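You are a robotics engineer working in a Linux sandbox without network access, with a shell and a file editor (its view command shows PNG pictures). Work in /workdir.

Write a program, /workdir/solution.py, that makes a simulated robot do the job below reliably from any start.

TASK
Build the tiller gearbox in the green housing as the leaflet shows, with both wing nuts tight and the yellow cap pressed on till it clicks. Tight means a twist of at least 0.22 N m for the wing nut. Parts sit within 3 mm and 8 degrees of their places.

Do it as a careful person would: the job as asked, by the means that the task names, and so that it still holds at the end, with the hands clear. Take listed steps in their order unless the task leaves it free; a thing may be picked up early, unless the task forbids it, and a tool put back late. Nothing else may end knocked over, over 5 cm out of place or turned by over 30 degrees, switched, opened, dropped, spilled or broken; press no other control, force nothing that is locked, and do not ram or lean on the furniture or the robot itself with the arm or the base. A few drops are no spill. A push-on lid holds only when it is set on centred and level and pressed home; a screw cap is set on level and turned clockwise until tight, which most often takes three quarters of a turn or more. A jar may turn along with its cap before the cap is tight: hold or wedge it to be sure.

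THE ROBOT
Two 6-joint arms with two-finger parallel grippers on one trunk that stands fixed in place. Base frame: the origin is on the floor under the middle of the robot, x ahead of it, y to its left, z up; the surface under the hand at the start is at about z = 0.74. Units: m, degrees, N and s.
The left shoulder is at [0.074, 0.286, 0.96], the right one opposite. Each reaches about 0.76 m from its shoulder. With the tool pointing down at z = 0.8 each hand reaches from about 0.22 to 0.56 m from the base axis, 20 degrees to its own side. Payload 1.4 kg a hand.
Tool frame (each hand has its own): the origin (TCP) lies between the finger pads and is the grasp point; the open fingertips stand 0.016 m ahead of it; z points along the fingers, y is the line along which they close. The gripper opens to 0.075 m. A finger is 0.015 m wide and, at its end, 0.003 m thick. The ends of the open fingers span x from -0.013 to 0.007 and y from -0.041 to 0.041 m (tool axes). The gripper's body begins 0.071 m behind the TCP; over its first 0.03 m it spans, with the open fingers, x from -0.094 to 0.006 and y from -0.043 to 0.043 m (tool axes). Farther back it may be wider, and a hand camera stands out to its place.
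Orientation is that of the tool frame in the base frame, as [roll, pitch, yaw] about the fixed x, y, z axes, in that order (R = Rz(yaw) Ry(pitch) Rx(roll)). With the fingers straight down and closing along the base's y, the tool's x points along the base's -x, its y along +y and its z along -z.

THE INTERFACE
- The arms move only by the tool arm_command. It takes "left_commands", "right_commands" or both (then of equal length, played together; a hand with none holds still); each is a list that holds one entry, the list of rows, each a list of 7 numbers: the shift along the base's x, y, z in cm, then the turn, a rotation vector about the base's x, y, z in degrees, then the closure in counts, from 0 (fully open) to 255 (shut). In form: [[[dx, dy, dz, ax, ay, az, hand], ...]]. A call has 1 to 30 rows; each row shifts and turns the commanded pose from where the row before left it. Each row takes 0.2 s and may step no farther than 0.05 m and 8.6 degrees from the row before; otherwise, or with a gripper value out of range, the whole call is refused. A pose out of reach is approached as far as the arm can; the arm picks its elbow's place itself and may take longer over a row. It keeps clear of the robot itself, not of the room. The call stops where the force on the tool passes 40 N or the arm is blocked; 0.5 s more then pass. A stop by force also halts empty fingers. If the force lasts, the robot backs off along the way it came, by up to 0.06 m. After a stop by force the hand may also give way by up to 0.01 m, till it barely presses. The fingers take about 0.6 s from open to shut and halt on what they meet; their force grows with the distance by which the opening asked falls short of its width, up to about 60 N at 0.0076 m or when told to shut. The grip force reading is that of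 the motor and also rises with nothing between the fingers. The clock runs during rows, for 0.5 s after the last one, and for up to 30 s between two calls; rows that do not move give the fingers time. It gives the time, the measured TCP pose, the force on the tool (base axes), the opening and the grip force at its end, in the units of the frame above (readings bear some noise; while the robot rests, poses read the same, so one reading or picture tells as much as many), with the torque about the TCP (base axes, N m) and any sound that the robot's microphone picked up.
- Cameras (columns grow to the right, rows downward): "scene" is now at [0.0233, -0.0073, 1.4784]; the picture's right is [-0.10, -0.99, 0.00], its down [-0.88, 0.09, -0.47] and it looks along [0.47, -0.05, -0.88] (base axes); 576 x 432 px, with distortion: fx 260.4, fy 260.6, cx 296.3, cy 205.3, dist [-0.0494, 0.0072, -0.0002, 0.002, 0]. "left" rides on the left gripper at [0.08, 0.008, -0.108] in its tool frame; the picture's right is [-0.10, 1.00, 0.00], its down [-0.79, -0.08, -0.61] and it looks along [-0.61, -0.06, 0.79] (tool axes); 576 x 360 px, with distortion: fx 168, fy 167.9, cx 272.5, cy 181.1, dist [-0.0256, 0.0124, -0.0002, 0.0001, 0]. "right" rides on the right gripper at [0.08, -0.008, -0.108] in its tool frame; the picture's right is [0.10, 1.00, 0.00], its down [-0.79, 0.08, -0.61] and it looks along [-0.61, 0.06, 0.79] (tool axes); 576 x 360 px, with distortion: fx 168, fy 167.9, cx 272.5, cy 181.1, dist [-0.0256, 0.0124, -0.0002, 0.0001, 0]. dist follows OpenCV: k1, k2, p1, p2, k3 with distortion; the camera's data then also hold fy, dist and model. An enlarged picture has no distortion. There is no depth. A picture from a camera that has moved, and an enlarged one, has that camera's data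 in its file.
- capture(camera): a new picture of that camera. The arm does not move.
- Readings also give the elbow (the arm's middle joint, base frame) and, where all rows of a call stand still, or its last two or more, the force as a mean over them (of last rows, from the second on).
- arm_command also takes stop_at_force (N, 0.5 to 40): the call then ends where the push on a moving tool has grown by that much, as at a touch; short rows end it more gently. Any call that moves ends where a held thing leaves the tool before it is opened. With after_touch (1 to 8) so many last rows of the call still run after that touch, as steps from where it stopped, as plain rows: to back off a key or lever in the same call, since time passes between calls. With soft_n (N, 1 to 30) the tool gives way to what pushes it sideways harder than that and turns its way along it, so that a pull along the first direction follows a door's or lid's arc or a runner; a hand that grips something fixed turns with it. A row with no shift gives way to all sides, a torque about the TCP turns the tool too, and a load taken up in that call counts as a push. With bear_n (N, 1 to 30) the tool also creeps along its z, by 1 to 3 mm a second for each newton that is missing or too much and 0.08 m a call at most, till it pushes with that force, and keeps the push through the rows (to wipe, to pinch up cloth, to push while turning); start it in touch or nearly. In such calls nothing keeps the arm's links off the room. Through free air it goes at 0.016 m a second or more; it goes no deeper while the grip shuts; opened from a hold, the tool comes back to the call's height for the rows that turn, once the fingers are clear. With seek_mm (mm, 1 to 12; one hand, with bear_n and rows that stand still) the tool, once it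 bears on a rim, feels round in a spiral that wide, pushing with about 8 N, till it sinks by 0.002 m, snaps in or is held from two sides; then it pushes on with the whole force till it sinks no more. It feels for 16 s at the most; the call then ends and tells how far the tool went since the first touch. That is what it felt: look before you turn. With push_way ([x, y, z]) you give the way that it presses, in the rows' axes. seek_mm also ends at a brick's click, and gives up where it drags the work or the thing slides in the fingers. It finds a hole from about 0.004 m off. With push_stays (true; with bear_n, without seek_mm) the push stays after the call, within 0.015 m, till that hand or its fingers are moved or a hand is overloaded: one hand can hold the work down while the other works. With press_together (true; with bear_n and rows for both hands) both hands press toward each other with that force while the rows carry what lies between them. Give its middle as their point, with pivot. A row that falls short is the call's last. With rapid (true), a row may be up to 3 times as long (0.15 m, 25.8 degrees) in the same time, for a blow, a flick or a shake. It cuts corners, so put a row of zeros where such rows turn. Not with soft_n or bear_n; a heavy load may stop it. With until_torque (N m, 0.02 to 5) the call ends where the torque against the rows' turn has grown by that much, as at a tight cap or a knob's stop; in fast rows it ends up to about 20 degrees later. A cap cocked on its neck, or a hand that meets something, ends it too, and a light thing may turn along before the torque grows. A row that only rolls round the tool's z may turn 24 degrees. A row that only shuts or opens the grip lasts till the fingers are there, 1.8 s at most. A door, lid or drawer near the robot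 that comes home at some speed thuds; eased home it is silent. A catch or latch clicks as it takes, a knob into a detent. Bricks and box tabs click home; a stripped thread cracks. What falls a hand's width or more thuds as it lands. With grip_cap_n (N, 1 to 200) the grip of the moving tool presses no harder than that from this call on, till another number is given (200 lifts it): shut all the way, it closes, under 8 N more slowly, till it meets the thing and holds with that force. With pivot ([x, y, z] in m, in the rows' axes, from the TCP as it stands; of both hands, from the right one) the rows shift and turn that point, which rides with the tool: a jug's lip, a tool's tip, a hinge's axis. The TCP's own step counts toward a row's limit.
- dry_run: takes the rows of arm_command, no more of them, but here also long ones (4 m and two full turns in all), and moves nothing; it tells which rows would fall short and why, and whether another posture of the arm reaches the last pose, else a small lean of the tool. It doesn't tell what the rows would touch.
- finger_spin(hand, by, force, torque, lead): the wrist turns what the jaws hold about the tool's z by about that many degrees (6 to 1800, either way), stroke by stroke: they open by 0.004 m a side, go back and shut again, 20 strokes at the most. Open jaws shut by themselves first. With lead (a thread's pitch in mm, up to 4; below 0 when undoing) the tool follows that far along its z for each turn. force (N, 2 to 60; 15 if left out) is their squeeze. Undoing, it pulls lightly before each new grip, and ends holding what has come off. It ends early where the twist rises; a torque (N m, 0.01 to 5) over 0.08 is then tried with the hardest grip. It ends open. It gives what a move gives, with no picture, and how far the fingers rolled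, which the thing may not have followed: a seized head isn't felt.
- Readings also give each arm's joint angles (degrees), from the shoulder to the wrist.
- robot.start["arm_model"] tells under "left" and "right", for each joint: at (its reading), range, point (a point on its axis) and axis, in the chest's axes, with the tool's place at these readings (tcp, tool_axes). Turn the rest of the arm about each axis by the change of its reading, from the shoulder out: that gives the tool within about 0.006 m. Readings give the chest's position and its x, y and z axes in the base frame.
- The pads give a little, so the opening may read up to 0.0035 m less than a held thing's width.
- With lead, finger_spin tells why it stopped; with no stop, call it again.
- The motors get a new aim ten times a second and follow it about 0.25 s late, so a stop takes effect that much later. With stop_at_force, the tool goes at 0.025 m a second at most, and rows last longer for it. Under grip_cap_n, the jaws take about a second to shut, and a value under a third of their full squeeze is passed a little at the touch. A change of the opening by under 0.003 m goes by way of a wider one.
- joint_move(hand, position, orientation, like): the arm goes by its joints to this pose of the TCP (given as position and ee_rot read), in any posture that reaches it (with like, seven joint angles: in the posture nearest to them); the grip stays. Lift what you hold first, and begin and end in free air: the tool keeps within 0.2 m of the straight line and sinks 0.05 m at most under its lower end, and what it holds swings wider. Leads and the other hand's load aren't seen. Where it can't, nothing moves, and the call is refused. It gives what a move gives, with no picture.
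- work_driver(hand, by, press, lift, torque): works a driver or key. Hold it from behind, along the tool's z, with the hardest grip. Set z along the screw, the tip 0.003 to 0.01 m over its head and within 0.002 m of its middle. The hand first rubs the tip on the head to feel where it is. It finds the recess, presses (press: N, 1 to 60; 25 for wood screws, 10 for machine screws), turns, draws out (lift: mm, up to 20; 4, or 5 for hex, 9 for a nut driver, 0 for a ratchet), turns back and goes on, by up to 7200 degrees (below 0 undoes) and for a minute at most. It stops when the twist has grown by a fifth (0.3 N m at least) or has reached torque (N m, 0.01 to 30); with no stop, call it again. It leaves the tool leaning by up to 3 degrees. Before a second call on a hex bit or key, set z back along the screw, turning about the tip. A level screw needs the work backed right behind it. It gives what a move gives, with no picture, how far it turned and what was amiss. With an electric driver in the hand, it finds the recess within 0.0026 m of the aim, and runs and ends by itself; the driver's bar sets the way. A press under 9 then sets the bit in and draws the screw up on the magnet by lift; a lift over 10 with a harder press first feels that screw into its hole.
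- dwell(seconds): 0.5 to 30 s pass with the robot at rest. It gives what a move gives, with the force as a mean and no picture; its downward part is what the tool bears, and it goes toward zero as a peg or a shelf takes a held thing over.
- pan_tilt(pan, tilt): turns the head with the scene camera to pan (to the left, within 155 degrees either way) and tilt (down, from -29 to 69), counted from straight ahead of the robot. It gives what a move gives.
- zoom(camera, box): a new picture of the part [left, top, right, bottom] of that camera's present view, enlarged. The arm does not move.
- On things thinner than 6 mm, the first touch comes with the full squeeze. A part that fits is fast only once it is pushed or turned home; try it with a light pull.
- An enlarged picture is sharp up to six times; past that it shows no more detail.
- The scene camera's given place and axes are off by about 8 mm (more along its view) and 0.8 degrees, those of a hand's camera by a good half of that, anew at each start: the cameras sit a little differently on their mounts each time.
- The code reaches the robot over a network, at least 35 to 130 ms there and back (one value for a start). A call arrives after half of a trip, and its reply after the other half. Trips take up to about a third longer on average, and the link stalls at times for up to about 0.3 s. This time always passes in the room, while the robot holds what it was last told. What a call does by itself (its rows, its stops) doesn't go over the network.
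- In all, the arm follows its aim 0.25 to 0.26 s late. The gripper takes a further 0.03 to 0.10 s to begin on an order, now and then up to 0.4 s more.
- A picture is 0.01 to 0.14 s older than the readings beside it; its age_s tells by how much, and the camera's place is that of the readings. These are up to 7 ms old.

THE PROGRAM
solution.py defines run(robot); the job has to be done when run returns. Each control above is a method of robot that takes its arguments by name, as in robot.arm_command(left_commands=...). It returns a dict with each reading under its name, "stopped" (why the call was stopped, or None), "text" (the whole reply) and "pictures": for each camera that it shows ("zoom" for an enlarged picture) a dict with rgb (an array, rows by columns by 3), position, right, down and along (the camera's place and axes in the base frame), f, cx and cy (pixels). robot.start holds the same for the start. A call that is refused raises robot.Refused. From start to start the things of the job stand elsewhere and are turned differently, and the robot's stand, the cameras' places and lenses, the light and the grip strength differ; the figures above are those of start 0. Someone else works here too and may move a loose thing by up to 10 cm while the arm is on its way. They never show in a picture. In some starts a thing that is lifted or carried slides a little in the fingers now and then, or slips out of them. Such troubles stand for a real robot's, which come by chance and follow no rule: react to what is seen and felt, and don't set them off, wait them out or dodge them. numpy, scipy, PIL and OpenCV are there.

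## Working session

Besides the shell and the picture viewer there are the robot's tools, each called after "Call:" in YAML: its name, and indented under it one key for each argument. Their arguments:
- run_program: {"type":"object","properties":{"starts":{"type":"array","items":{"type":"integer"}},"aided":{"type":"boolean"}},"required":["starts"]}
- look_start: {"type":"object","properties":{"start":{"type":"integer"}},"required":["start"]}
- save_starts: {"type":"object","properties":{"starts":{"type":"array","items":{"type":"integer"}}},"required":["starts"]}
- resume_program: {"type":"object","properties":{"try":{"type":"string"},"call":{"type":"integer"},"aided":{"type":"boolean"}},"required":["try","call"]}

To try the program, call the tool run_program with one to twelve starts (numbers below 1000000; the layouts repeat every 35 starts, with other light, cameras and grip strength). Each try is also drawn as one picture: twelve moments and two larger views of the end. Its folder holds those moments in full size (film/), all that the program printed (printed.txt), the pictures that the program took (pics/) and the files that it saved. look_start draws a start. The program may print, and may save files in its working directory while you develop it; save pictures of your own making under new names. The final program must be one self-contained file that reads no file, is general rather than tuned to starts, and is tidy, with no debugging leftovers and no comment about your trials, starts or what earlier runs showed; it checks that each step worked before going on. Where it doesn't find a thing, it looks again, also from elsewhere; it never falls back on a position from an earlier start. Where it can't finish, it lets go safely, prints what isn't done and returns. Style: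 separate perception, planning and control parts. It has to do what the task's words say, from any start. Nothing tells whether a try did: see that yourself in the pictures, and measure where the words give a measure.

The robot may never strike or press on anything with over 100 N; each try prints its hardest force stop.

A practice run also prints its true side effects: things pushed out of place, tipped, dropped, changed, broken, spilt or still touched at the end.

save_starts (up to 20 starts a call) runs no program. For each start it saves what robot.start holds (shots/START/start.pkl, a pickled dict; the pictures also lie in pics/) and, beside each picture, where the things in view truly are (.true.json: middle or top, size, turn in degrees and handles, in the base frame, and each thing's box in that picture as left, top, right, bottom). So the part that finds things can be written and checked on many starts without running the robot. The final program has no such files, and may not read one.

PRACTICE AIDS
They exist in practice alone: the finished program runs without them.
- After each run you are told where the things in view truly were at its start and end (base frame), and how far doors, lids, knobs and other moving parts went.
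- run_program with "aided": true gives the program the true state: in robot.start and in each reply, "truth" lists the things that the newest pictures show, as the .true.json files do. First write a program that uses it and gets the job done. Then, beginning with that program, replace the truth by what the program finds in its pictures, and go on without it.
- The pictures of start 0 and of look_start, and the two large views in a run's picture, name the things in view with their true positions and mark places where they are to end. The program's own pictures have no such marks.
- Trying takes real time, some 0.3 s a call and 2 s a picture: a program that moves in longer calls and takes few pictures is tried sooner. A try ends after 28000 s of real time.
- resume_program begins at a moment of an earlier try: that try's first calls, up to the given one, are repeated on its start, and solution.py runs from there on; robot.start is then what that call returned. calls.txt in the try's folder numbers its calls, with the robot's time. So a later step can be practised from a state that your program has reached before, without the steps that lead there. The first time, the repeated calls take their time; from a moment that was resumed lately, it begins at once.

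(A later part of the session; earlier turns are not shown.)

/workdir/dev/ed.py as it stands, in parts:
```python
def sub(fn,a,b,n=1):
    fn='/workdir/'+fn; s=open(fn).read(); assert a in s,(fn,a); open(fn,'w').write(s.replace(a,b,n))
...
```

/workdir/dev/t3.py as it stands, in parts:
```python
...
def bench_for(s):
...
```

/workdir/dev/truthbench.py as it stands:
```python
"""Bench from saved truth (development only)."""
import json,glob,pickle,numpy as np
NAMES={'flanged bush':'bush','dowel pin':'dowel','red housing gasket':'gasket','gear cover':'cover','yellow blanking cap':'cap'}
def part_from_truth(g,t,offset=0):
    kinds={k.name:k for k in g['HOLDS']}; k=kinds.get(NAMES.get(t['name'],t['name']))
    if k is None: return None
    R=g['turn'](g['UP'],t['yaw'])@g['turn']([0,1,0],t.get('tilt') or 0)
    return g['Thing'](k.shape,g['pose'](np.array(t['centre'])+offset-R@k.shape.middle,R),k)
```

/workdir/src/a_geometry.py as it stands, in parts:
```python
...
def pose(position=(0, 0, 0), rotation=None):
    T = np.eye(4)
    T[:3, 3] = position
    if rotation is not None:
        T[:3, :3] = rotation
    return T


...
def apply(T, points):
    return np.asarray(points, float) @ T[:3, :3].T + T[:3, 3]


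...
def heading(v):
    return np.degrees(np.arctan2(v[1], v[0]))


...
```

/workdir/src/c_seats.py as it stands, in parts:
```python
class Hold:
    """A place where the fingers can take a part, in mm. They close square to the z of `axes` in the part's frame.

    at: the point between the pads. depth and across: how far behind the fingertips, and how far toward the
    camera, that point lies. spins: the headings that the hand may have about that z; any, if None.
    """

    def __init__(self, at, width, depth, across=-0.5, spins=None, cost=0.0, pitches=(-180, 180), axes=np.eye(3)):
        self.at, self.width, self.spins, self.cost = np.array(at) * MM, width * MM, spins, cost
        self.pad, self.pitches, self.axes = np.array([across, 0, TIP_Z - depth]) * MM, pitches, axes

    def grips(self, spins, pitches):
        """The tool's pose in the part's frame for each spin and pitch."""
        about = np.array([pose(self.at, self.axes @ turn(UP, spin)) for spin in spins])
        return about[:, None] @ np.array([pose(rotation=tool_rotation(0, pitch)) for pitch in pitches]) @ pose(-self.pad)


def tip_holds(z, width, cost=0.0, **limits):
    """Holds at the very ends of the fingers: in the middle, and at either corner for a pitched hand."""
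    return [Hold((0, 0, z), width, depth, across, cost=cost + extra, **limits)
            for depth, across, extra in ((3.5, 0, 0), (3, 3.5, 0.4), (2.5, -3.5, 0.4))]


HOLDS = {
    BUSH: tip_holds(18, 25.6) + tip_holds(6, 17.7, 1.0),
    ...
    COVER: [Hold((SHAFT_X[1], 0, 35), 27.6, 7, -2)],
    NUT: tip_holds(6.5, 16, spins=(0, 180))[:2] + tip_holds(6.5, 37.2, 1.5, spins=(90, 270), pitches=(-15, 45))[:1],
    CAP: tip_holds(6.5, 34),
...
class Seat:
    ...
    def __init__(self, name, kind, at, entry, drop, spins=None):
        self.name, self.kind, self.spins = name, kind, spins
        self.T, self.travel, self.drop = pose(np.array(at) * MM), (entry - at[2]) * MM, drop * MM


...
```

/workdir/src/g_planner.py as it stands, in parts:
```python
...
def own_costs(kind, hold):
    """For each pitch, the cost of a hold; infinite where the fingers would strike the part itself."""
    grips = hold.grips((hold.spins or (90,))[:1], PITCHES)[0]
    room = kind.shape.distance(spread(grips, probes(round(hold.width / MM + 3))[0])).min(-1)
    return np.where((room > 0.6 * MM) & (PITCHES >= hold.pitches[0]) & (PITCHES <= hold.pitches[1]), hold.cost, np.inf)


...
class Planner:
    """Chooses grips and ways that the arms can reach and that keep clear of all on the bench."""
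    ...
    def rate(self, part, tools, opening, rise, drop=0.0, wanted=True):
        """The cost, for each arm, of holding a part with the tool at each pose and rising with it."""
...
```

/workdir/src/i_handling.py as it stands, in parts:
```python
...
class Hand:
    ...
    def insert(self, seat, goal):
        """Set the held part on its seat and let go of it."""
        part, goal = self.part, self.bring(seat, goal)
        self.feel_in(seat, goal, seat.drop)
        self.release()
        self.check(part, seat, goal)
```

```bash
cd /workdir; cat > dev/t7.py <<'E'
from t3 import *
for s in (0,1,6,7,9):
  b,arms=bench_for(s); pl=Planner(b,arms)
  for p in b.parts:
    if p.kind not in (NUT,CAP): p.T=pose((2,2,0))
  for part in [p for p in b.loose if p.kind is NUT]:
    print(s,part.middle,'tilt %.0f'%part.tilt,'heading %.0f'%heading(part.T[:3,0]), 'housing',apply(inv(b.housing.T),part.middle))
    for hold in HOLDS[NUT]:
      G=hold.grips(hold.spins,PITCHES); own=own_costs(NUT,hold); op=hold.width+2*SPARE
      picks=pl.rate(part,part.T@G,op,LIFT)+own
      rng=lambda m:' '.join(f'{a:.0f}' for a,ok,p,n in zip(PITCHES,m,np.roll(m,1),np.roll(m,-1)) if ok and not(p and n))
      print('   ',hold.at*1e3,hold.pad*1e3,'own',rng(np.isfinite(own)),'| pick L',rng(np.isfinite(picks[0]).any(0)),'R',rng(np.isfinite(picks[1]).any(0)),'min %.1f'%picks.min())
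E
python3 dev/t7.py
```

```text
0 [ 0.232 -0.143  0.749] tilt 0 heading 73 housing [ 0.077 -0.193  0.009]
    [0.  0.  6.5] [ 0.   0.  12.5] own  | pick L 5 20 R -30 15 min 0.8
    [0.  0.  6.5] [ 3.5  0.  13. ] own  | pick L 5 45 R -15 20 min 1.1
    [0.  0.  6.5] [ 0.   0.  12.5] own -15 45 | pick L  R -15 min 3.1
0 [ 0.559 -0.254  0.749] tilt 0 heading -111 housing [0.191 0.133 0.009]
    [0.  0.  6.5] [ 0.   0.  12.5] own  | pick L  R  min inf
    [0.  0.  6.5] [ 3.5  0.  13. ] own  | pick L  R  min inf
    [0.  0.  6.5] [ 0.   0.  12.5] own -15 45 | pick L  R  min inf
1 [ 0.358 -0.027  0.749] tilt 0 heading 12 housing [ 0.12  -0.115  0.009]
    [0.  0.  6.5] [ 0.   0.  12.5] own  | pick L -30 20 R -5 20 min 0.8
    [0.  0.  6.5] [ 3.5  0.  13. ] own  | pick L -15 45 R -5 45 min 1.1
    [0.  0.  6.5] [ 0.   0.  12.5] own -15 45 | pick L -5 20 R -15 20 min 2.3
1 [ 0.619 -0.103  0.749] tilt 0 heading 95 housing [0.198 0.145 0.009]
    [0.  0.  6.5] [ 0.   0.  12.5] own  | pick L  R  min inf
    [0.  0.  6.5] [ 3.5  0.  13. ] own  | pick L  R  min inf
    [0.  0.  6.5] [ 0.   0.  12.5] own -15 45 | pick L  R  min inf
6 [ 0.597 -0.028  0.749] tilt 0 heading 15 housing [-0.043  0.17   0.009]
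    [0.  0.  6.5] [ 0.   0.  12.5] own  | pick L  R  min inf
    [0.  0.  6.5] [ 3.5  0.  13. ] own  | pick L  R 30 min 4.1
    [0.  0.  6.5] [ 0.   0.  12.5] own -15 45 | pick L  R  min inf
6 [0.256 0.023 0.749] tilt 0 heading -154 housing [-0.094 -0.171  0.009]
    [0.  0.  6.5] [ 0.   0.  12.5] own  | pick L -25 -10 10 20 R -20 -10 min 1.2
    [0.  0.  6.5] [ 3.5  0.  13. ] own  | pick L -15 -10 10 30 R -15 -10 min 1.7
    [0.  0.  6.5] [ 0.   0.  12.5] own -15 45 | pick L -15 20 R -15 20 min 2.3
7 [0.515 0.059 0.749] tilt 0 heading -68 housing [-0.081  0.14   0.009]
    [0.  0.  6.5] [ 0.   0.  12.5] own  | pick L 10 20 R  min 1.9
    [0.  0.  6.5] [ 3.5  0.  13. ] own  | pick L 10 45 R  min 1.8
    [0.  0.  6.5] [ 0.   0.  12.5] own -15 45 | pick L 10 20 R  min 3.5
7 [ 0.196 -0.045  0.749] tilt 0 heading 12 housing [ 0.023 -0.179  0.009]
    [0.  0.  6.5] [ 0.   0.  12.5] own  | pick L  R  min inf
    [0.  0.  6.5] [ 3.5  0.  13. ] own  | pick L  R  min inf
    [0.  0.  6.5] [ 0.   0.  12.5] own -15 45 | pick L  R  min inf
9 [ 0.251 -0.166  0.749] tilt 0 heading 35 housing [ 0.145 -0.162  0.009]
    [0.  0.  6.5] [ 0.   0.  12.5] own  | pick L -25 -10 15 20 R -25 -10 min 1.2
    [0.  0.  6.5] [ 3.5  0.  13. ] own  | pick L -15 -10 15 30 R -15 -10 min 1.7
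    [0.  0.  6.5] [ 0.   0.  12.5] own -15 45 | pick L  R -15 20 min 2.3
9 [0.572 0.059 0.749] tilt 0 heading -152 housing [-0.082  0.157  0.009]
    [0.  0.  6.5] [ 0.   0.  12.5] own  | pick L  R  min inf
    [0.  0.  6.5] [ 3.5  0.  13. ] own  | pick L 30 R  min 4.7
    [0.  0.  6.5] [ 0.   0.  12.5] own -15 45 | pick L  R  min inf
```

```bash
cd /workdir; cat dev/ed.py; python3 - <<'E'
import sys; sys.path.insert(0,'dev')
from ed import *
sub('src/c_seats.py','''    NUT: tip_holds(6.5, 16, spins=(0, 180))[:2] + tip_holds(6.5, 37.2, 1.5, spins=(90, 270), pitches=(-15, 45))[:1],''',
'''    NUT: tip_holds(6.5, 16, spins=ALONG_WINGS) + [Hold((0, 0, 12.7), 37.2, depth, across, ALONG_WINGS + 90, 1.5, (-25, 50))
                                                  for depth, across in ((8, -2.5), (5.5, 0))],''')
sub('src/c_seats.py','HOLDS = {','ALONG_WINGS = np.array([0, 180, 15, 195, -15, 165])\nHOLDS = {')
sub('src/c_seats.py','self.at, self.width, self.spins, self.cost = np.array(at) * MM, width * MM, spins, cost','self.at, self.width, self.spins, self.cost = np.array(at) * MM, width * MM, tuple(spins), cost')
sub('src/c_seats.py','across=-0.5, spins=None, cost','across=-0.5, spins=(), cost')
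sub('src/c_seats.py','about that z; any, if None.\n    """\n\n    def __init__(self, at, width','about that z; any, if empty.\n    """\n\n    def __init__(self, at, width')
E
time python3 dev/t3.py 0 1 6 7 9
```

```text
def sub(fn,a,b,n=1):
    fn='/workdir/'+fn; s=open(fn).read(); assert a in s,(fn,a); open(fn,'w').write(s.replace(a,b,n))
def between(fn,a,b,new):
    """replace from the start of a up to (not including) b; b=None: to the end"""
    fn='/workdir/'+fn; s=open(fn).read(); i=s.index(a); j=len(s) if b is None else s.index(b,i+1); open(fn,'w').write(s[:i]+new+s[j:])
0 [ 0.424 -0.064] 19s bus:r0.7/0/0 bus:r0.7/0/0 bus:r2.8/25/25 inp:r3.0/30/30 dou:r0.7/0/0 out:r0.7/0/0 dow:r0.7/0/0 dow:r0.7/0/0 gas:l1.1/5/5 cov:l1.9/20/20 win:l2.4/5/5s180h16 win:r3.9/10/10s180h37 cap:r3.7/19/5
1 [0.472 0.094] 15s bus:l0.7/0/0 bus:l2.9/25/25 bus:r2.1/20/20 inp:l1.0/5/5 dou:l2.0/20/20 out:r2.3/25/25 dow:l3.1/30/30 dow:r1.8/20/20 gas:l1.3/5/5 cov:l1.8/5/5 win:l2.4/5/5s180h16 win:r7.3/30/30s90h37 cap:r4.1/29/30
6 [ 0.427 -0.071] 14s bus:r0.7/0/0 bus:r0.7/0/0 bus:r1.6/10/10 inp:r1.2/10/10 dou:r0.7/0/0 out:r0.7/1/0 dow:r0.7/0/0 dow:r0.9/0/0 gas:l1.3/5/5 cov:l2.0/20/20 win:l2.5/10/10s180h16 win:l13.7/40/40->[ 0.25 -0.  ]t0(2s) win:r3.9/15/15s180h16 cap:r3.5/25/25
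7 [ 0.375 -0.022] 21s bus:r0.7/0/0 bus:l0.7/0/0 bus:r1.2/10/10 inp:r0.7/0/0 dou:r0.7/0/0 out:r1.4/10/10 dow:r0.7/0/0 dow:r0.7/0/0 gas:l1.0/0/0 cov:l0.7/5/5 win:l3.4/15/15s180h16 win:r10.8/25/25->[ 0.22 -0.07]t0(6s) win:r4.5/0/0s180h37 cap:r3.4/15/15
9 [ 0.414 -0.022] 18s bus:l0.7/0/0 bus:r0.7/0/0 bus:r0.7/0/0 inp:l0.7/0/0 dou:r0.7/0/0 out:r1.6/10/10 dow:r0.8/0/0 dow:r2.4/25/25 gas:l1.0/0/0 cov:l1.0/10/10 win:l2.9/10/10s180h16 win:l7.2/30/30s90h37 cap:r1.3/0/0
real	1m28.101s
user	1m34.421s
sys	0m5.464s
```

```bash
cd /workdir; cat solution.py; ls runs; grep -v "settle\|fix \|held " runs/019*/out.txt | tail -120 | cut -c1-200
```

```text
import sys
sys.path.insert(0,'/workdir/dev')
import harness as h
from harness import g,LOG
globals().update({k:v for k,v in g.items() if not k.startswith('__')})
import truthbench
def setup(robot):
    arms=[Arm(robot,s) for s in ('left','right')]
    for a in arms:
        s=1 if a.side=='left' else -1
        goal=pose((0.1,s*0.5,1.0),tool_rotation(s*70))
        q0,q1=a.joints,a.solve(goal); n=int(np.abs(np.degrees(q1-q0)).max()/6)+1
        a.move(list(a.kinematics.forward(np.linspace(q0,q1,n+1)[1:])))
        LOG(a.side,a.calibrate(),(a.mount-a.stated_mount)[:3,3]/MM)
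    head=Head(robot)
    truth=robot.capture(camera='scene')['truth']
    v=head.look([0.43,-0.03,0.77],0.25)
    f=locate(v,HOUSING,[pose((0.43,-0.03,0.74),turn(UP,-90))],0.15,freedom(10,2),normal=UP)
    H=head.level(refine([head.look(f.T[:3,3]+[0,0,0.02],0.15)],HOUSING,f.T,freedom(10,2)).T)
    V=[head.look([0.45,0.28,0.75],0.36),head.look([0.45,-0.3,0.75],0.36)]
    b=Bench(H); FLAT=b.FLAT
    B=locate(V[1],BOARD,[H@pose((0.286,-0.015,0))],0.1,FLAT,normal=UP)
    R=locate(V[0],RACK,[H@pose((-0.3,-0.12,0))],0.1,FLAT,normal=UP)
    b.fixed+=[Thing(BOARD,B.T),Thing(RACK,R.T),Thing(ROBOT,pose((0,0,TABLE_Z)))]
    b.fixed.append(Thing(LEAFLET,H@pose((0,0.22,0))@pose(rotation=turn([1,0,0],62))@pose((0,0.148,0))))
    cover=[t for t in truth if t['name']=='gear cover'][0]; c=truthbench.part_from_truth(g,cover)
    offset=(locate(V[0],c.shape,[c.T],0.03,FLAT,normal=UP).T-c.T)[:3,3]*[1,1,0]
    b.parts=[p for p in (truthbench.part_from_truth(g,t,offset) for t in truth) if p]
    LOG('housing',H[:3,3],heading(H[:3,0]),'offset',offset,len(b.parts))
    planner=Planner(b,arms); head.offset=offset
    return b,planner,{a:Hand(a,head,b,planner) for a in arms},head
def relocate(state,part):
    b,planner,hands,head=state
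    truth=head.camera.robot.capture(camera='scene')['truth']
    c=[p for p in (truthbench.part_from_truth(g,t,head.offset) for t in truth) if p and p.kind is part.kind]
    c=[p for p in c if all(np.linalg.norm(p.middle-o.middle)>0.012 for o in b.parts if o is not part)]
    part.T=c[0].T; LOG('RELOCATED',part.middle)
def grab(state,seat):
    b,planner,hands,head=state
    for _ in range(3):
        plans=[(planner.to_seat(p,p.T,seat),p) for p in b.loose if p.kind is seat.kind]
        t,part=min([x for x in plans if x[0]],key=lambda x:x[0].cost)
        LOG('PLAN',seat.name,t.arm.side,'cost %.1f'%t.cost,part.middle,'pick z',(part.T@t.grip)[:3,2],'place x',(t.goal@t.grip)[:3,0])
        hand=hands[t.arm]
        for o in hands.values():
            if o is not hand and o.arm.T[0,3]>0.15: o.park()
        if not hand.aligned: hand.align()
        try:
            hand.pick(part,t); return hand,part,t
        except Lost as e:
            LOG('LOST',e); hand.park(); relocate(state,part)
def work(state,seats):
    b,planner,hands,head=state
    for seat in seats:
        hand,part,t=grab(state,seat); hand.insert(seat,t.goal)
        h.checkpoint(state,seat.name)

def take(state,seat):
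    hand,part,t=grab(state,seat)
    return hand,part,hand.bring(seat,t.goal)
def status(arm,held,goal,r):
    P=arm.T@held
    LOG('   at',((P[:3,3]-goal[:3,3])/MM).round(1),'spin %.1f'%spin_between(goal,P),'F',arm.force,'M',arm.torque,'w %.1f'%(arm.opening/MM),r['stopped'],r.get('heard'))
def nut(state,seat,stroke,rate):
    hand,part,t=grab(state,seat); goal=hand.bring(seat,t.goal); arm=hand.arm; held=hand.held
    LOG('stroke',t.stroke)
    arm.settle([raised(goal,seat.travel+3.5*MM)@inv(held)],held[:3,3],0.9*MM)
    hand.fix()
    left=arm.lower(goal@inv(held),held[:3,3])
    at=lambda z,a:arm.aim_for(raised(goal,z)@spun(-a)@inv(held))
    n=stroke//rate; phase=0
    for k in range(22*180//stroke):
        r=arm.send([0]*(k>0)+[at(left-0.003,a) for a in np.linspace(0,stroke+2.5,n+1)[1:]],until_torque=0.3,rapid=True)
        status(arm,held,goal,r)
        if r['stopped']: break
        phase+=stroke
        part.T=raised(goal,left)@spun(-phase)
        arm.send([NUT_OPENING]+[at(left+0.001,a) for a in np.linspace(stroke,0,n+1)[1:]],rapid=True)
        if k<4 or k%3==0:
            view=state[0].furnish(arm.look(part.middle,0.035),[part])
            f=max((refine([view],NUT.shape,part.T@spun(a),freedom((3,3,1.5),(2,2,10)),(8,5,3,2)) for a in (-24,-12,0,12,24)),key=lambda f:f.score)
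            left=f.T[2,3]-goal[2,3]
            LOG('   nut at %.2f'%f.score,((f.T[:3,3]-goal[:3,3])/MM).round(1),'lag %.0f'%spin_between(part.T,f.T))
        else: left-=stroke/360*1.25*MM
    a0=-spin_between(goal,arm.T@held)%360
    for k in range(14):
        r=arm.send([turned_about(arm.aim,goal[:3,3],turn(UP,-2))]+[]); status(arm,held,goal,r)
        if r.get('heard') or abs(arm.torque[2])>2.5: break
    arm.send([turned_about(arm.aim,goal[:3,3],turn(UP,spin_between(arm.aim,arm.read)*-1))]); status(arm,held,goal,r)
    arm.send([NUT_OPENING]); hand.hold=Hold((0,0,0),43,3)
    hand.release(); hand.fix()
    part.seat=seat
def cap(state,seat):
    hand,part,goal=take(state,seat); arm=hand.arm; held=hand.held
    arm.settle([raised(goal,seat.travel+3.5*MM)@inv(held)],held[:3,3],0.9*MM)
    hand.fix()
    left=arm.lower(goal@inv(held),held[:3,3]); base=arm.aim
    for k in range(8):
        r=arm.send([raised(base,-0.005*(k+1))]); status(arm,held,goal,r)
        if np.linalg.norm(arm.force)>28: break
    arm.send(arm.rows_through([arm.T],0.2))
    base=arm.aim
    for d in ((0.012,0,0),(-0.012,0,0),(0,0.012,0),(0,-0.012,0),(0,0,0)):
        r=arm.send([shifted(base,d)]); status(arm,held,goal,r)
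    hand.release(); hand.check(part,seat,goal)
def run(robot):
    robot=h.begin(robot)
    def go():
        state=setup(robot); h.checkpoint(state); work(state,SEATS[9:10]); nut(state,SEATS[10],180,20); nut(state,SEATS[11],90,10); cap(state,SEATS[12])
    h.guarded(go)
002_start0
003_start11
003_start15
003_start18
003_start2
003_start4
003_start5
004_start0
005_start0
006_start0
006_start13
006_start7
007_start0
007_start1
007_start10
007_start11
007_start2
007_start3
007_start4
007_start5
007_start6
007_start7
007_start8
007_start9
008_start0
009_start0
010_start0
011_start0
012_start0
013_start0
014_start0
015_start3
016_start3
017_start3
018_start3
019_start3
  47   97s PLAN left wing nut left cost 1.5 [0.291 0.125 0.749] pick z [ 0.  0. -1.] place x [-0.502 -0.865  0.   ]
  49  102s find wing nut 0.54 279 [-1.6  1.  -0.6 -0.6 -0.9 -0.9]
  51  104s gripped 15.1 of 16.0
  56  111s stroke 180
  60  118s lower left 7.3 level 5.3 [-0.   0.6] [ 2.3 -0.4 -0.2]
  61  119s lower left 6.7 level -1.7 [-0.4  0.1] [0.1 0.2 2.8]
  62  121s    at [ 1.2 -0.2  7.7] spin 178.1 F [ 3.5 -2.5  2.4] M [0.07 0.35 0.07] w 15.1 None None
  64  124s    nut at 0.53 [0.4 0.8 6.7] lag -2
  65  127s    at [1.3 0.5 5.2] spin 177.9 F [0.  0.  4.1] M [-0.04  0.05  0.07] w 15.2 None None
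  67  129s    nut at 0.52 [0.3 0.4 6.8] lag -3
  68  132s    at [1.3 0.5 5.9] spin 178.1 F [ 3.9 -2.1  1.3] M [0.14 0.13 0.06] w 15.1 None None
  70  135s    nut at 0.52 [ 0.4 -0.   6.2] lag -5
  71  137s    at [1.9 1.5 7. ] spin 178.0 F [ 3.  -1.6  2.5] M [0.16 0.26 0.08] w 15.2 None None
  73  139s    nut at 0.55 [0.3 0.5 6. ] lag -7
  74  141s    at [1.7 0.5 6.1] spin 178.4 F [ 3.2 -1.4  1.6] M [-0.03  0.01  0.07] w 14.9 None None
  76  145s    at [2.  1.3 6. ] spin 178.4 F [-0.5 -1.2  0.6] M [-0.12 -0.03  0.09] w 15.0 None None
  78  149s    at [1.4 0.9 5.4] spin 178.3 F [ 2.5 -2.3  2.6] M [0.08 0.06 0.07] w 14.7 None None
  80  151s    nut at 0.52 [0.7 0.7 3.5] lag -13
  81  153s    at [1.5 0.7 5.3] spin 177.9 F [ 2.9 -0.7  3.8] M [-0.01  0.11  0.06] w 14.8 None None
  83  157s    at [1.5 0.9 2.9] spin 178.0 F [ 2.9 -1.2  3. ] M [0.04 0.06 0.08] w 14.5 None None
  85  163s    at [1.4 0.2 2.6] spin 178.1 F [ 3.9 -3.1  1.9] M [0.16 0.14 0.06] w 14.2 None None
  87  166s    nut at 0.51 [0.7 0.6 1.3] lag -22
  88  170s    at [2.1 1.7 1.7] spin 178.5 F [ 3.1 -3.4  1.4] M [0.24 0.07 0.09] w 14.2 None None
  90  176s    at [ 1.1 -0.3  1.1] spin 178.3 F [ 1.4 -1.8  1.5] M [-0.11 -0.12  0.06] w 14.4 None None
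  92  182s    at [ 1.2  0.5 -0.2] spin 178.3 F [ 2.9 -2.9  2.5] M [0.17 0.05 0.06] w 14.7 None None
  94  185s    nut at 0.51 [-0.3  0.3 -0.4] lag -22
  95  189s    at [ 0.4  0.5 -0.9] spin -157.0 F [-0.9  1.1 -0.6] M [ 0.04  0.   -0.06] w 14.5 stopped in row 10 (left hand): the torque grew by the amount asked; the commanded pose is now the measured
  96  189s    at [ 0.3  0.5 -1. ] spin -157.3 F [-3.4  2.2  0.4] M [-0.12 -0.27  0.11] w 14.5 None None
  97  190s    at [ 0.7 -0.2 -0.5] spin -158.0 F [ 0.7 -2.1  1.6] M [0.09 0.   0.22] w 14.5 None None
  98  191s    at [ 1.2  0.2 -0.3] spin -159.2 F [ 2.  -3.6  0.5] M [ 0.14 -0.09  0.42] w 14.5 None None
  99  192s    at [ 0.8 -0.2 -0.4] spin -161.1 F [ 1.7 -3.   0.6] M [ 0.09 -0.06  0.41] w 14.5 None None
 100  193s    at [ 0.5 -0.3 -0.5] spin -162.7 F [-0.6 -1.7  0.9] M [ 0.02 -0.26  0.4 ] w 14.5 None None
 101  194s    at [ 0.3 -0.2 -0.7] spin -164.6 F [-2.1 -1.5 -0.9] M [-0.09 -0.14  0.45] w 14.7 None None
 102  194s    at [ 1.2  0.3 -0.3] spin -166.9 F [ 0.6 -2.5  0.7] M [ 0.03 -0.13  0.5 ] w 14.8 None None
 103  195s    at [ 1.  -0.1 -0.2] spin -169.5 F [ 2.9 -2.2  0.3] M [-0.02 -0.07  0.34] w 14.9 None None
 104  196s    at [ 0.7  0.2 -0.6] spin -171.1 F [-0.2 -0.8  2.1] M [-0.03 -0.11  0.38] w 15.0 None None
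 105  197s    at [ 0.5  0.8 -0.8] spin -173.4 F [-1.2  1.2  0.1] M [-0.02 -0.08  0.35] w 15.0 None None
 106  198s    at [ 1.1  1.1 -0.7] spin -175.3 F [-0.8 -1.   1.5] M [-0.07 -0.19  0.38] w 15.2 None None
 107  198s    at [ 1.4  0.7 -0.3] spin -178.0 F [ 3.5 -2.3 -0.8] M [-0.01  0.05  0.42] w 15.3 None None
 108  199s    at [ 1.3  0.7 -0.5] spin 180.0 F [ 3.9 -2.2  0.2] M [0.09 0.12 0.32] w 15.3 None None
 109  200s    at [ 1.4  1.  -0.4] spin 177.9 F [ 3.7 -1.9 -1.6] M [0.   0.18 0.23] w 15.3 None None
 110  201s    at [ 1.7  1.6 -1.2] spin 178.3 F [-1.3  0.8 -0.3] M [-0.11 -0.2  -0.07] w 15.3 None None
 113  206s PLAN right wing nut right cost 1.6 [0.289 0.031 0.749] pick z [ 0.  0. -1.] place x [ 0.257 -0.966  0.   ]
 123  232s find wing nut 0.59 279 [-2.9  3.2  4.4  0.2  1.3  0.4]
 125  235s gripped 15.3 of 16.0
 130  242s stroke 180
 136  252s lower left 9.3 level 5.3 [-0.8  0.2] [2.9 2.4 1.3]
 137  253s lower left 8.5 level -1.7 [-1.   0.2] [0.4 0.1 3.2]
 138  255s    at [-1.6 -0.1  7.4] spin -91.7 F [ 0.7  0.6 -0.2] M [ 0.06 -0.1   0.04] w 15.3 None None
 140  258s    nut at 0.49 [-0.4  0.5  8.4] lag -0
 141  260s    at [-3.5 -0.4  7. ] spin -91.8 F [ 1.   0.  -0.7] M [0.2  0.03 0.05] w 36.3 None None
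 143  263s    nut at 0.51 [-0.6  0.5  8. ] lag -2
 144  266s    at [-2.5 -0.8  7. ] spin -92.2 F [3.5 2.3 0.9] M [0.   0.21 0.07] w 15.3 None None
 146  268s    nut at 0.54 [-0.4 -0.1  6.7] lag -3
 147  271s    at [-4.1 -1.3  6. ] spin -91.8 F [-3.9 -3.1 -0.3] M [0.31 0.01 0.05] w 36.7 None None
 149  273s    nut at 0.38 [-0.9  0.9  6.7] lag -2
 150  276s    at [-4.5 -1.3  5.3] spin -91.8 F [-4.8 -2.7  0.4] M [ 0.15 -0.1   0.08] w 15.2 None None
 152  279s    at [-2.9 -0.4  6. ] spin -92.1 F [4.4 1.7 0.8] M [0.   0.01 0.09] w 36.2 None None
 154  282s    at [-3.2 -1.1  4.8] spin -91.9 F [-1.8 -1.9 -0.5] M [ 0.17 -0.09  0.06] w 15.2 None None
 156  285s    nut at 0.52 [-0.7  0.2  5.7] lag -9
 157  287s    at [-3.1 -0.5  5.6] spin -91.9 F [1.6 1.1 1.5] M [0.34 0.03 0.05] w 36.3 None None
 159  291s    at [-3.1 -1.1  4.9] spin -92.0 F [-1.8 -1.3 -0.8] M [ 0.07 -0.13  0.02] w 14.9 None None
 161  294s    at [-4.2  0.7  5.1] spin -91.7 F [ 3.1 -0.1  1.5] M [0.2  0.06 0.07] w 36.1 None None
 163  297s    nut at 0.53 [-0.2 -0.6  6.7] lag -13
 164  299s    at [-3.9 -0.9  4.5] spin -91.9 F [-1.5 -2.6 -1.2] M [ 0.26 -0.05  0.07] w 14.9 None None
 166  302s    at [-3.6 -0.8  6.2] spin -91.9 F [2.1 0.2 0.5] M [ 0.12 -0.03  0.05] w 35.5 None None
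 168  306s    at [-3.4 -0.8  5.8] spin -92.0 F [0.1 0.  2. ] M [-0.16 -0.08  0.07] w 14.2 None None
 170  309s    nut at 0.50 [0.1 0.2 4.7] lag -23
 171  311s    at [-14.2  -3.8   8.8] spin -91.9 F [4.  2.4 2.2] M [-0.03  0.25  0.06] w 2.9 None None
 173  315s    at [-4.7 -0.2  4.4] spin -91.7 F [-3.5 -4.1  0.4] M [0.35 0.01 0.11] w 36.7 None None
 175  318s    at [-3.2 -0.7  4.7] spin -92.0 F [3.5 1.5 1. ] M [0.14 0.16 0.08] w 15.3 None None
 177  320s    nut at 0.31 [-0.7  0.5  2.8] lag 2
 178  323s    at [-3.9 -1.   3.3] spin -92.0 F [-1.3 -2.5  0.3] M [ 0.06 -0.12  0.06] w 36.7 None None
 180  328s    at [-4.1 -0.9  2.3] spin -92.3 F [-4.7 -2.  -1.1] M [-0.11 -0.1   0.05] w 15.3 None None
 182  333s    at [-3.7 -1.1  2.7] spin -92.1 F [3.7 2.3 0.4] M [0.22 0.13 0.07] w 36.6 None None
 184  335s    nut at 0.29 [-0.3 -0.2  3.3] lag 29
 185  339s    at [-2.3 -0.6  3. ] spin -92.2 F [4.2 1.9 0.6] M [0.07 0.18 0.09] w 15.0 None None
 187  344s    at [-3.  -0.3  2.9] spin -92.2 F [1.8 0.7 0.3] M [0.11 0.06 0.07] w 35.9 None None
 189  349s    at [-5.  -1.1  2.9] spin -92.0 F [-4.9 -2.9 -0.1] M [ 0.18 -0.09  0.05] w 14.9 None None
 191  352s    nut at 0.25 [ 0.  -0.9  2.3] lag 24
 192  356s    at [-3.4 -0.2  2.9] spin -92.2 F [3.7 2.2 0.2] M [-0.13  0.1   0.08] w 36.4 None None
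 194  361s    at [-4.1 -1.4  2.9] spin -92.3 F [-4.5 -2.8 -0.1] M [0.1  0.05 0.06] w 14.7 None None
 196  366s    at [-3.  -0.8  3.3] spin -92.3 F [6.8 4.8 0.4] M [-0.23  0.19  0.04] w 35.4 None None
 198  369s    nut at 0.27 [ 0.  -0.9  2.1] lag -7
 199  373s    at [-3.   0.5  2.7] spin -92.1 F [5.7 2.5 0.8] M [0.05 0.22 0.07] w 14.3 None None
 201  376s    at [-1.3 -2.6  3.2] spin -21.7 F [0.6 1.3 2.6] M [ 0.02 -0.17 -0.08] w 13.9 stopped in row 4 (right hand): the torque grew by the amount asked; the commanded pose is now the measured one
 202  377s    at [-1.5 -2.2  2.7] spin -22.1 F [ 0.4 -0.6  0.2] M [-0.03  0.13  0.12] w 13.9 None None
 203  378s    at [-1.1 -2.9  2.8] spin -23.3 F [ 0.6  0.3 -0.1] M [0.06 0.   0.18] w 13.9 None None
 204  380s    at [-1.3 -2.5  2.9] spin -24.6 F [1.3 1.1 0.3] M [-0.03 -0.07  0.37] w 14.0 None None
 205  381s    at [-1.4 -2.7  2.9] spin -26.1 F [2.2 0.  0.8] M [0.02 0.19 0.41] w 14.0 None None
 206  382s    at [-1.2 -2.5  3. ] spin -28.0 F [1.6 0.9 1.2] M [-0.02 -0.09  0.35] w 14.0 None None
 207  383s    at [-1.6 -3.2  2.7] spin -29.7 F [-1.2 -1.6  0.2] M [ 0.09 -0.07  0.38] w 14.0 None None
 208  384s    at [-1.4 -2.7  2.8] spin -31.4 F [ 1.2 -1.   1.3] M [0.05 0.14 0.51] w 14.3 None None
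 209  385s    at [-1.3 -2.9  3.3] spin -33.4 F [1.8 0.5 0.6] M [ 0.16 -0.01  0.53] w 14.3 None None
 210  387s    at [-1.5 -2.8  2.7] spin -35.1 F [1.2 0.6 2.8] M [0.07 0.02 0.67] w 14.3 None None
 211  388s    at [-1.9 -2.7  3.3] spin -36.6 F [ 1.  -0.3 -0.1] M [0.06 0.04 0.56] w 14.3 None None
 212  389s    at [-2.  -2.8  3.1] spin -38.6 F [-0.6 -2.2  0.8] M [ 0.08 -0.02  0.57] w 14.3 None None
 213  390s    at [-2.2 -2.8  2.9] spin -40.6 F [-2.5 -1.8  0.5] M [ 0.07 -0.19  0.58] w 14.4 None None
 214  391s    at [-1.9 -2.6  3.2] spin -42.3 F [-0.1 -1.1  1.3] M [ 0.09 -0.22  0.59] w 14.4 None None
 215  392s    at [-2.3 -3.1  3. ] spin -44.1 F [-1.7 -2.2  0.7] M [ 0.08 -0.22  0.72] w 14.4 None None
 216  393s    at [-1.8 -2.5  3.5] spin -43.0 F [2.3 1.4 1.7] M [-0.06 -0.12  0.14] w 14.3 None None
 219  396s PLAN cap right cost 4.4 [ 0.65  -0.271  0.745] pick z [ 0.5    0.009 -0.866] place x [-0.613 -0.611 -0.5  ]
 221  399s find cap 0.64 262 [ 1.3 -1.3  0.8 -0.5 -0.4  0. ]
 224  403s gripped 33.2 of 34.0
 234  419s lower left 6.0 level 3.7 [-1.3  1. ] [0.9 2.2 0.5]
 235  421s lower left -0.8 level -3.3 [ 0.2 -0.4] [ 1.2  0.8 -0.1]
 236  422s    at [-0.2  1.2 -1.6] spin 0.0 F [-2.6 -1.8  2.5] M [-0.04 -0.03  0.02] w 33.2 None None
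 237  423s    at [ 0.   1.2 -1.7] spin 0.1 F [-2.4 -1.   5.8] M [-0.1   0.02  0.01] w 33.2 None None
 238  424s    at [ 0.2  1.1 -2.6] spin -0.0 F [-2.3 -0.6  9.2] M [-0.12  0.06  0.  ] w 33.2 None None
 239  425s    at [-0.5  1.1 -3.7] spin 0.1 F [-3.6 -3.2 10.1] M [-0.18 -0.06  0.01] w 33.2 None snap
 240  426s    at [-0.2  0.5 -4.2] spin 0.0 F [-5.8 -4.6 12.8] M [-0.18  0.02 -0.01] w 33.2 None None
 241  428s    at [-0.2  1.2 -4.3] spin 0.0 F [-6.7 -5.1 14.5] M [-0.14  0.04 -0.03] w 33.2 None None
 242  429s    at [-0.1  1.  -4.5] spin 0.1 F [-4.8 -3.8 15.6] M [-0.14  0.04 -0.1 ] w 33.2 None None
 243  430s    at [ 0.   0.9 -5. ] spin -0.0 F [-6.5 -5.4 19.1] M [-0.16  0.08 -0.03] w 33.2 None None
 245  433s    at [ 1.  -0.  -3.3] spin 0.6 F [-7.1 -4.3  2.6] M [-0.01 -0.32 -0.05] w 33.2 None None
 246  434s    at [-1.6  2.2 -1.5] spin -0.3 F [ 6.5  2.9 -0.9] M [-0.05  0.24  0.09] w 33.2 None None
 247  435s    at [-1.8  2.5 -2.7] spin -0.3 F [-4.4 -6.   0.7] M [ 0.27 -0.11  0.03] w 33.2 None None
 248  436s    at [ 0.7 -0.2 -2.1] spin 0.7 F [ 3.   5.  -0.9] M [-0.28  0.06 -0.06] w 33.2 None None
 249  438s    at [-0.5  1.3 -2.7] spin 0.5 F [-2.6 -3.3 -0.5] M [ 0.08 -0.26  0.08] w 33.2 None None
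 251  441s check 0.75 251 [ 0.5  0.6 -2.4  0.2  0.5 -0. ]
```

```bash
cd /workdir; cat dev/survey_data.py dev/t1.py dev/truthbench.py dev/vis.py dev/devlog.py dev/brief.py; ls shots | head -30; ls shots/0
```

```text
from vis import *
use(globals())
def survey_views(s):
    run=f'/workdir/runs/007_start{s}' if s<12 else f'/workdir/runs/008_start{s}'
    L=load(run); Z=[e for e in L if e[1]=='zoom'][-16:]
    V=[View(pic(run,e)) for e in Z]
    H=locate(V[0],HOUSING,[pose((0.43,-0.03,0.74),turn(UP,-90))],0.15,freedom(10,2),normal=UP); H=refine([V[1]],HOUSING,H.T,freedom(10,2)).T
    class h: pose=V[0].pose
    H=Head.level(h,H)
    for v in V: v.pose=h.pose
    truth={}
    for e in L:
        for t in e[3].get('truth',[]): truth[t['name'],tuple(np.round(t['centre'],2))]=t
    return V,H,list(truth.values())
NAMES={'flanged bush':'bush','dowel pin':'dowel','red housing gasket':'gasket','gear cover':'cover','yellow blanking cap':'cap'}
def make_bench(V,H):
    b=Bench(H); FLAT=b.FLAT
    B=locate(V[3],BOARD,[H@pose((0.286,-0.015,0))],0.1,FLAT,normal=UP); B=refine(V[4:],BOARD,B.T,FLAT)
    R=locate(V[2],RACK,[H@pose((-0.3,-0.12,0))],0.1,FLAT,normal=UP)
    b.fixed+=[Thing(BOARD,B.T),Thing(RACK,R.T)]
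    fits=[locate(v,LEAFLET,[H@pose((0,0.24,0),turn(UP,a))@pose(rotation=turn([1,0,0],62))@pose((0,0.148,0)) for a in range(-12,13,2)],0.25,freedom((10,10,1),(1,1,3)),normal=UP) for v in V[2:3]]
    L=max(fits,key=lambda f:f.score); L=refine(V[2:4],LEAFLET,L.T,freedom((10,10,1),(2,2,3)))
    b.fixed.append(Thing(LEAFLET,L.T,score=L.score))
    for kind,z,c in ((GASKET,0.757,(-0.3,-0.12)),(COVER,0.74,(-0.3,0.12))):
        f=locate(V[2],kind.shape,[pose(apply(H,(*c,z-0.74)),R) for R in attitudes(kind,0)],0.15,freedom((10,10,1),(1,1,5)),normal=UP)
        b.parts.append(Thing(kind.shape,f.T,kind,f.score))
    return b
def report(b,truth):
    out=[]; left=list(b.parts)
    for t in truth:
        n=NAMES.get(t['name'],t['name'])
        if 'leaf' in n or 'tin' in n or 'carton' in n: continue
        c=[p for p in left if p.kind.name==n and np.linalg.norm(p.middle-t['centre'])<0.02]
        if not c: out.append(f'MISSED {n} {t["centre"]} {t.get("tilt")}'); continue
        p=c[0]; left.remove(p); d=np.linalg.norm(p.middle-t['centre']-OFFSET[0])
        out.append(f'{n[:3]}{p.score*100:.0f}'+(f'(tilt {p.tilt:.0f}/{t.get("tilt")})' if abs(p.tilt-(t.get("tilt") or 0))>5 else '')+(f'(yaw)' if n=='cover' and abs(wrap(heading(p.T[:3,0])-t['yaw']))>5 else ''))
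    return ' '.join(out+[f'FALSE {p.kind.name} {p.middle.round(3)} {p.score:.2f} tilt {p.tilt:.0f}' for p in left])
OFFSET=[0]
from survey_data import *
import time
for s in map(int,sys.argv[1:]):
    V,H,truth=survey_views(s); t0=time.time(); b=make_bench(V,H); t1=time.time()
    b.detect(V[4:])
    print(s,f'{t1-t0:.0f}s {time.time()-t1:.0f}s leaf {b.fixed[-1].score:.2f}',report(b,truth),flush=True)
"""Bench from saved truth (development only)."""
import json,glob,pickle,numpy as np
NAMES={'flanged bush':'bush','dowel pin':'dowel','red housing gasket':'gasket','gear cover':'cover','yellow blanking cap':'cap'}
def part_from_truth(g,t,offset=0):
    kinds={k.name:k for k in g['HOLDS']}; k=kinds.get(NAMES.get(t['name'],t['name']))
    if k is None: return None
    R=g['turn'](g['UP'],t['yaw'])@g['turn']([0,1,0],t.get('tilt') or 0)
    return g['Thing'](k.shape,g['pose'](np.array(t['centre'])+offset-R@k.shape.middle,R),k)
import sys,glob,numpy as np,cv2,json
sys.path.insert(0,'/workdir/dev'); sys.path.insert(0,'/workdir/tools')
from devlog import load,pic
np.set_printoptions(precision=3,suppress=True,linewidth=200)
def source(pattern='/workdir/src/*.py'):
    return ''.join(open(f).read() for f in sorted(glob.glob(pattern)))
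def use(g,pattern='/workdir/src/*.py'):
    for f in sorted(glob.glob(pattern)): exec(compile(open(f).read(),f,'exec'),g)
def rectify(p,z,x0,x1,y0,y1,res):
    """top view: rows = -x, cols = -y"""
    X,Y=np.meshgrid(np.arange(x1,x0,-res),np.arange(y1,y0,-res),indexing='ij')
    d=np.dstack([X,Y,np.full_like(X,z)])-p['position']
    w=d@p['along']; u=d@p['right']/w*p['f']+p['cx']; v=d@p['down']/w*p['f']+p['cy']
    return cv2.remap(p['rgb'],u.astype('f'),v.astype('f'),cv2.INTER_CUBIC)
def save(fn,rgb): cv2.imwrite(fn,np.ascontiguousarray(rgb[:,:,::-1]))
def grid(ims,cols,fn=None,labels=None):
    h=max(i.shape[0] for i in ims); w=max(i.shape[1] for i in ims); rows=-(-len(ims)//cols)
    M=np.zeros((rows*h,cols*w,3),np.uint8)
    for k,i in enumerate(ims):
        y,x=(k//cols)*h,(k%cols)*w; M[y:y+i.shape[0],x:x+i.shape[1]]=i
        if labels: cv2.putText(M,str(labels[k]),(x+3,y+13),0,0.45,(255,255,0),1,cv2.LINE_AA)
    if fn: save(fn,M)
    return M
def overlay(view,items,scale=1,crop=None):
    im=cv2.resize(view.rgb,None,fx=scale,fy=scale,interpolation=cv2.INTER_CUBIC) if scale!=1 else view.rgb.copy()
    cols=[(255,0,255),(0,255,255),(255,0,0),(0,255,0),(0,0,255),(255,255,0)]
    allp=[]
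    for k,(shape,T) in enumerate(items):
        _,px,_=view.edges_of(shape,T,T); allp.append(px)
        for u,v in px: cv2.circle(im,(int(((u+.5)*scale-.5)*16),int(((v+.5)*scale-.5)*16)),10,cols[k%6],-1,cv2.LINE_AA,4)
    if crop is not None and len(allp[0]):
        c=((allp[0].min(0)+allp[0].max(0))/2*scale).astype(int); w,h=crop
        x=int(np.clip(c[0]-w//2,0,max(im.shape[1]-w,0))); y=int(np.clip(c[1]-h//2,0,max(im.shape[0]-h,0))); im=im[y:y+h,x:x+w]
    return im
"""Logging proxy for development runs."""
import pickle, os, time, cv2, numpy as np
class Logged:
    def __init__(s, robot):
        s._r=robot; s.Refused=robot.Refused; s.start=robot.start; s.n=0
        os.makedirs('my',exist_ok=True); s.f=open('log.pkl','wb'); s._save('start',{},robot.start)
    def _save(s,name,kw,r,dt=0):
        q=dict(r); q['pictures']={}
        for c,p in r.get('pictures',{}).items():
            fn=f'my/{s.n:04d}_{kw.get("camera",c)}.png'
            cv2.imwrite(fn,np.ascontiguousarray(p['rgb'][:,:,::-1]),[cv2.IMWRITE_PNG_COMPRESSION,1])
            q['pictures'][c]={**{k:v for k,v in p.items() if k!='rgb'},'file':fn}
        pickle.dump((s.n,name,kw,q,dt),s.f); s.f.flush()
    def __getattr__(s,name):
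        fn=getattr(s._r,name)
        def call(**kw):
            t=time.time(); r=fn(**kw); s.n+=1; s._save(name,kw,r,time.time()-t); return r
        return call
def load(run):
    out=[]
    with open(os.path.join(run,'log.pkl'),'rb') as f:
        while True:
            try: out.append(pickle.load(f))
            except EOFError: break
    return out
def pic(run,entry):
    p=dict(next(iter(entry[3]['pictures'].values())))
    p['rgb']=cv2.imread(os.path.join(run,p['file']))[:,:,::-1].copy(); return p
"""brief.py RUN [first last] : compact log"""
import sys,re,glob
run=sorted(glob.glob(f'/workdir/runs/{sys.argv[1]}*'))[0]; a,b=(map(int,sys.argv[2:4]) if len(sys.argv)>3 else (0,10**9))
last=None; o=''
for l in open(run+'/out.txt'):
    m=re.match(r'\s*(\d+)\s+(\d+)s (.*)',l)
    if not m: o+='\n'+l.rstrip()[:150]; continue
    n=int(m[1]); t=re.sub(r'\s+',' ',m[3]).replace('[ ','[').replace(' ]',']').replace('-0. ','0 ').replace('-0.]','0]').replace('. ',' ')
    if not a<=n<=b or t.startswith('CHECK'): continue
    if t.startswith('lower'):
        w=t.split(); t=f'v{w[2]}/{w[4]}'+re.search(r'\[.*?\]',t)[0]; o+=' '+t; continue
    if t.startswith('settle'): o+=' ~'+t[7:]; continue
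    o+=f'\n{n} '+(f'{m[2]}s ' if t.startswith('PLAN') else '')+t
print(o)
0
1
10
11
12
13
14
15
16
17
18
19
2
3
4
5
6
7
8
9
pics
start.pkl
```

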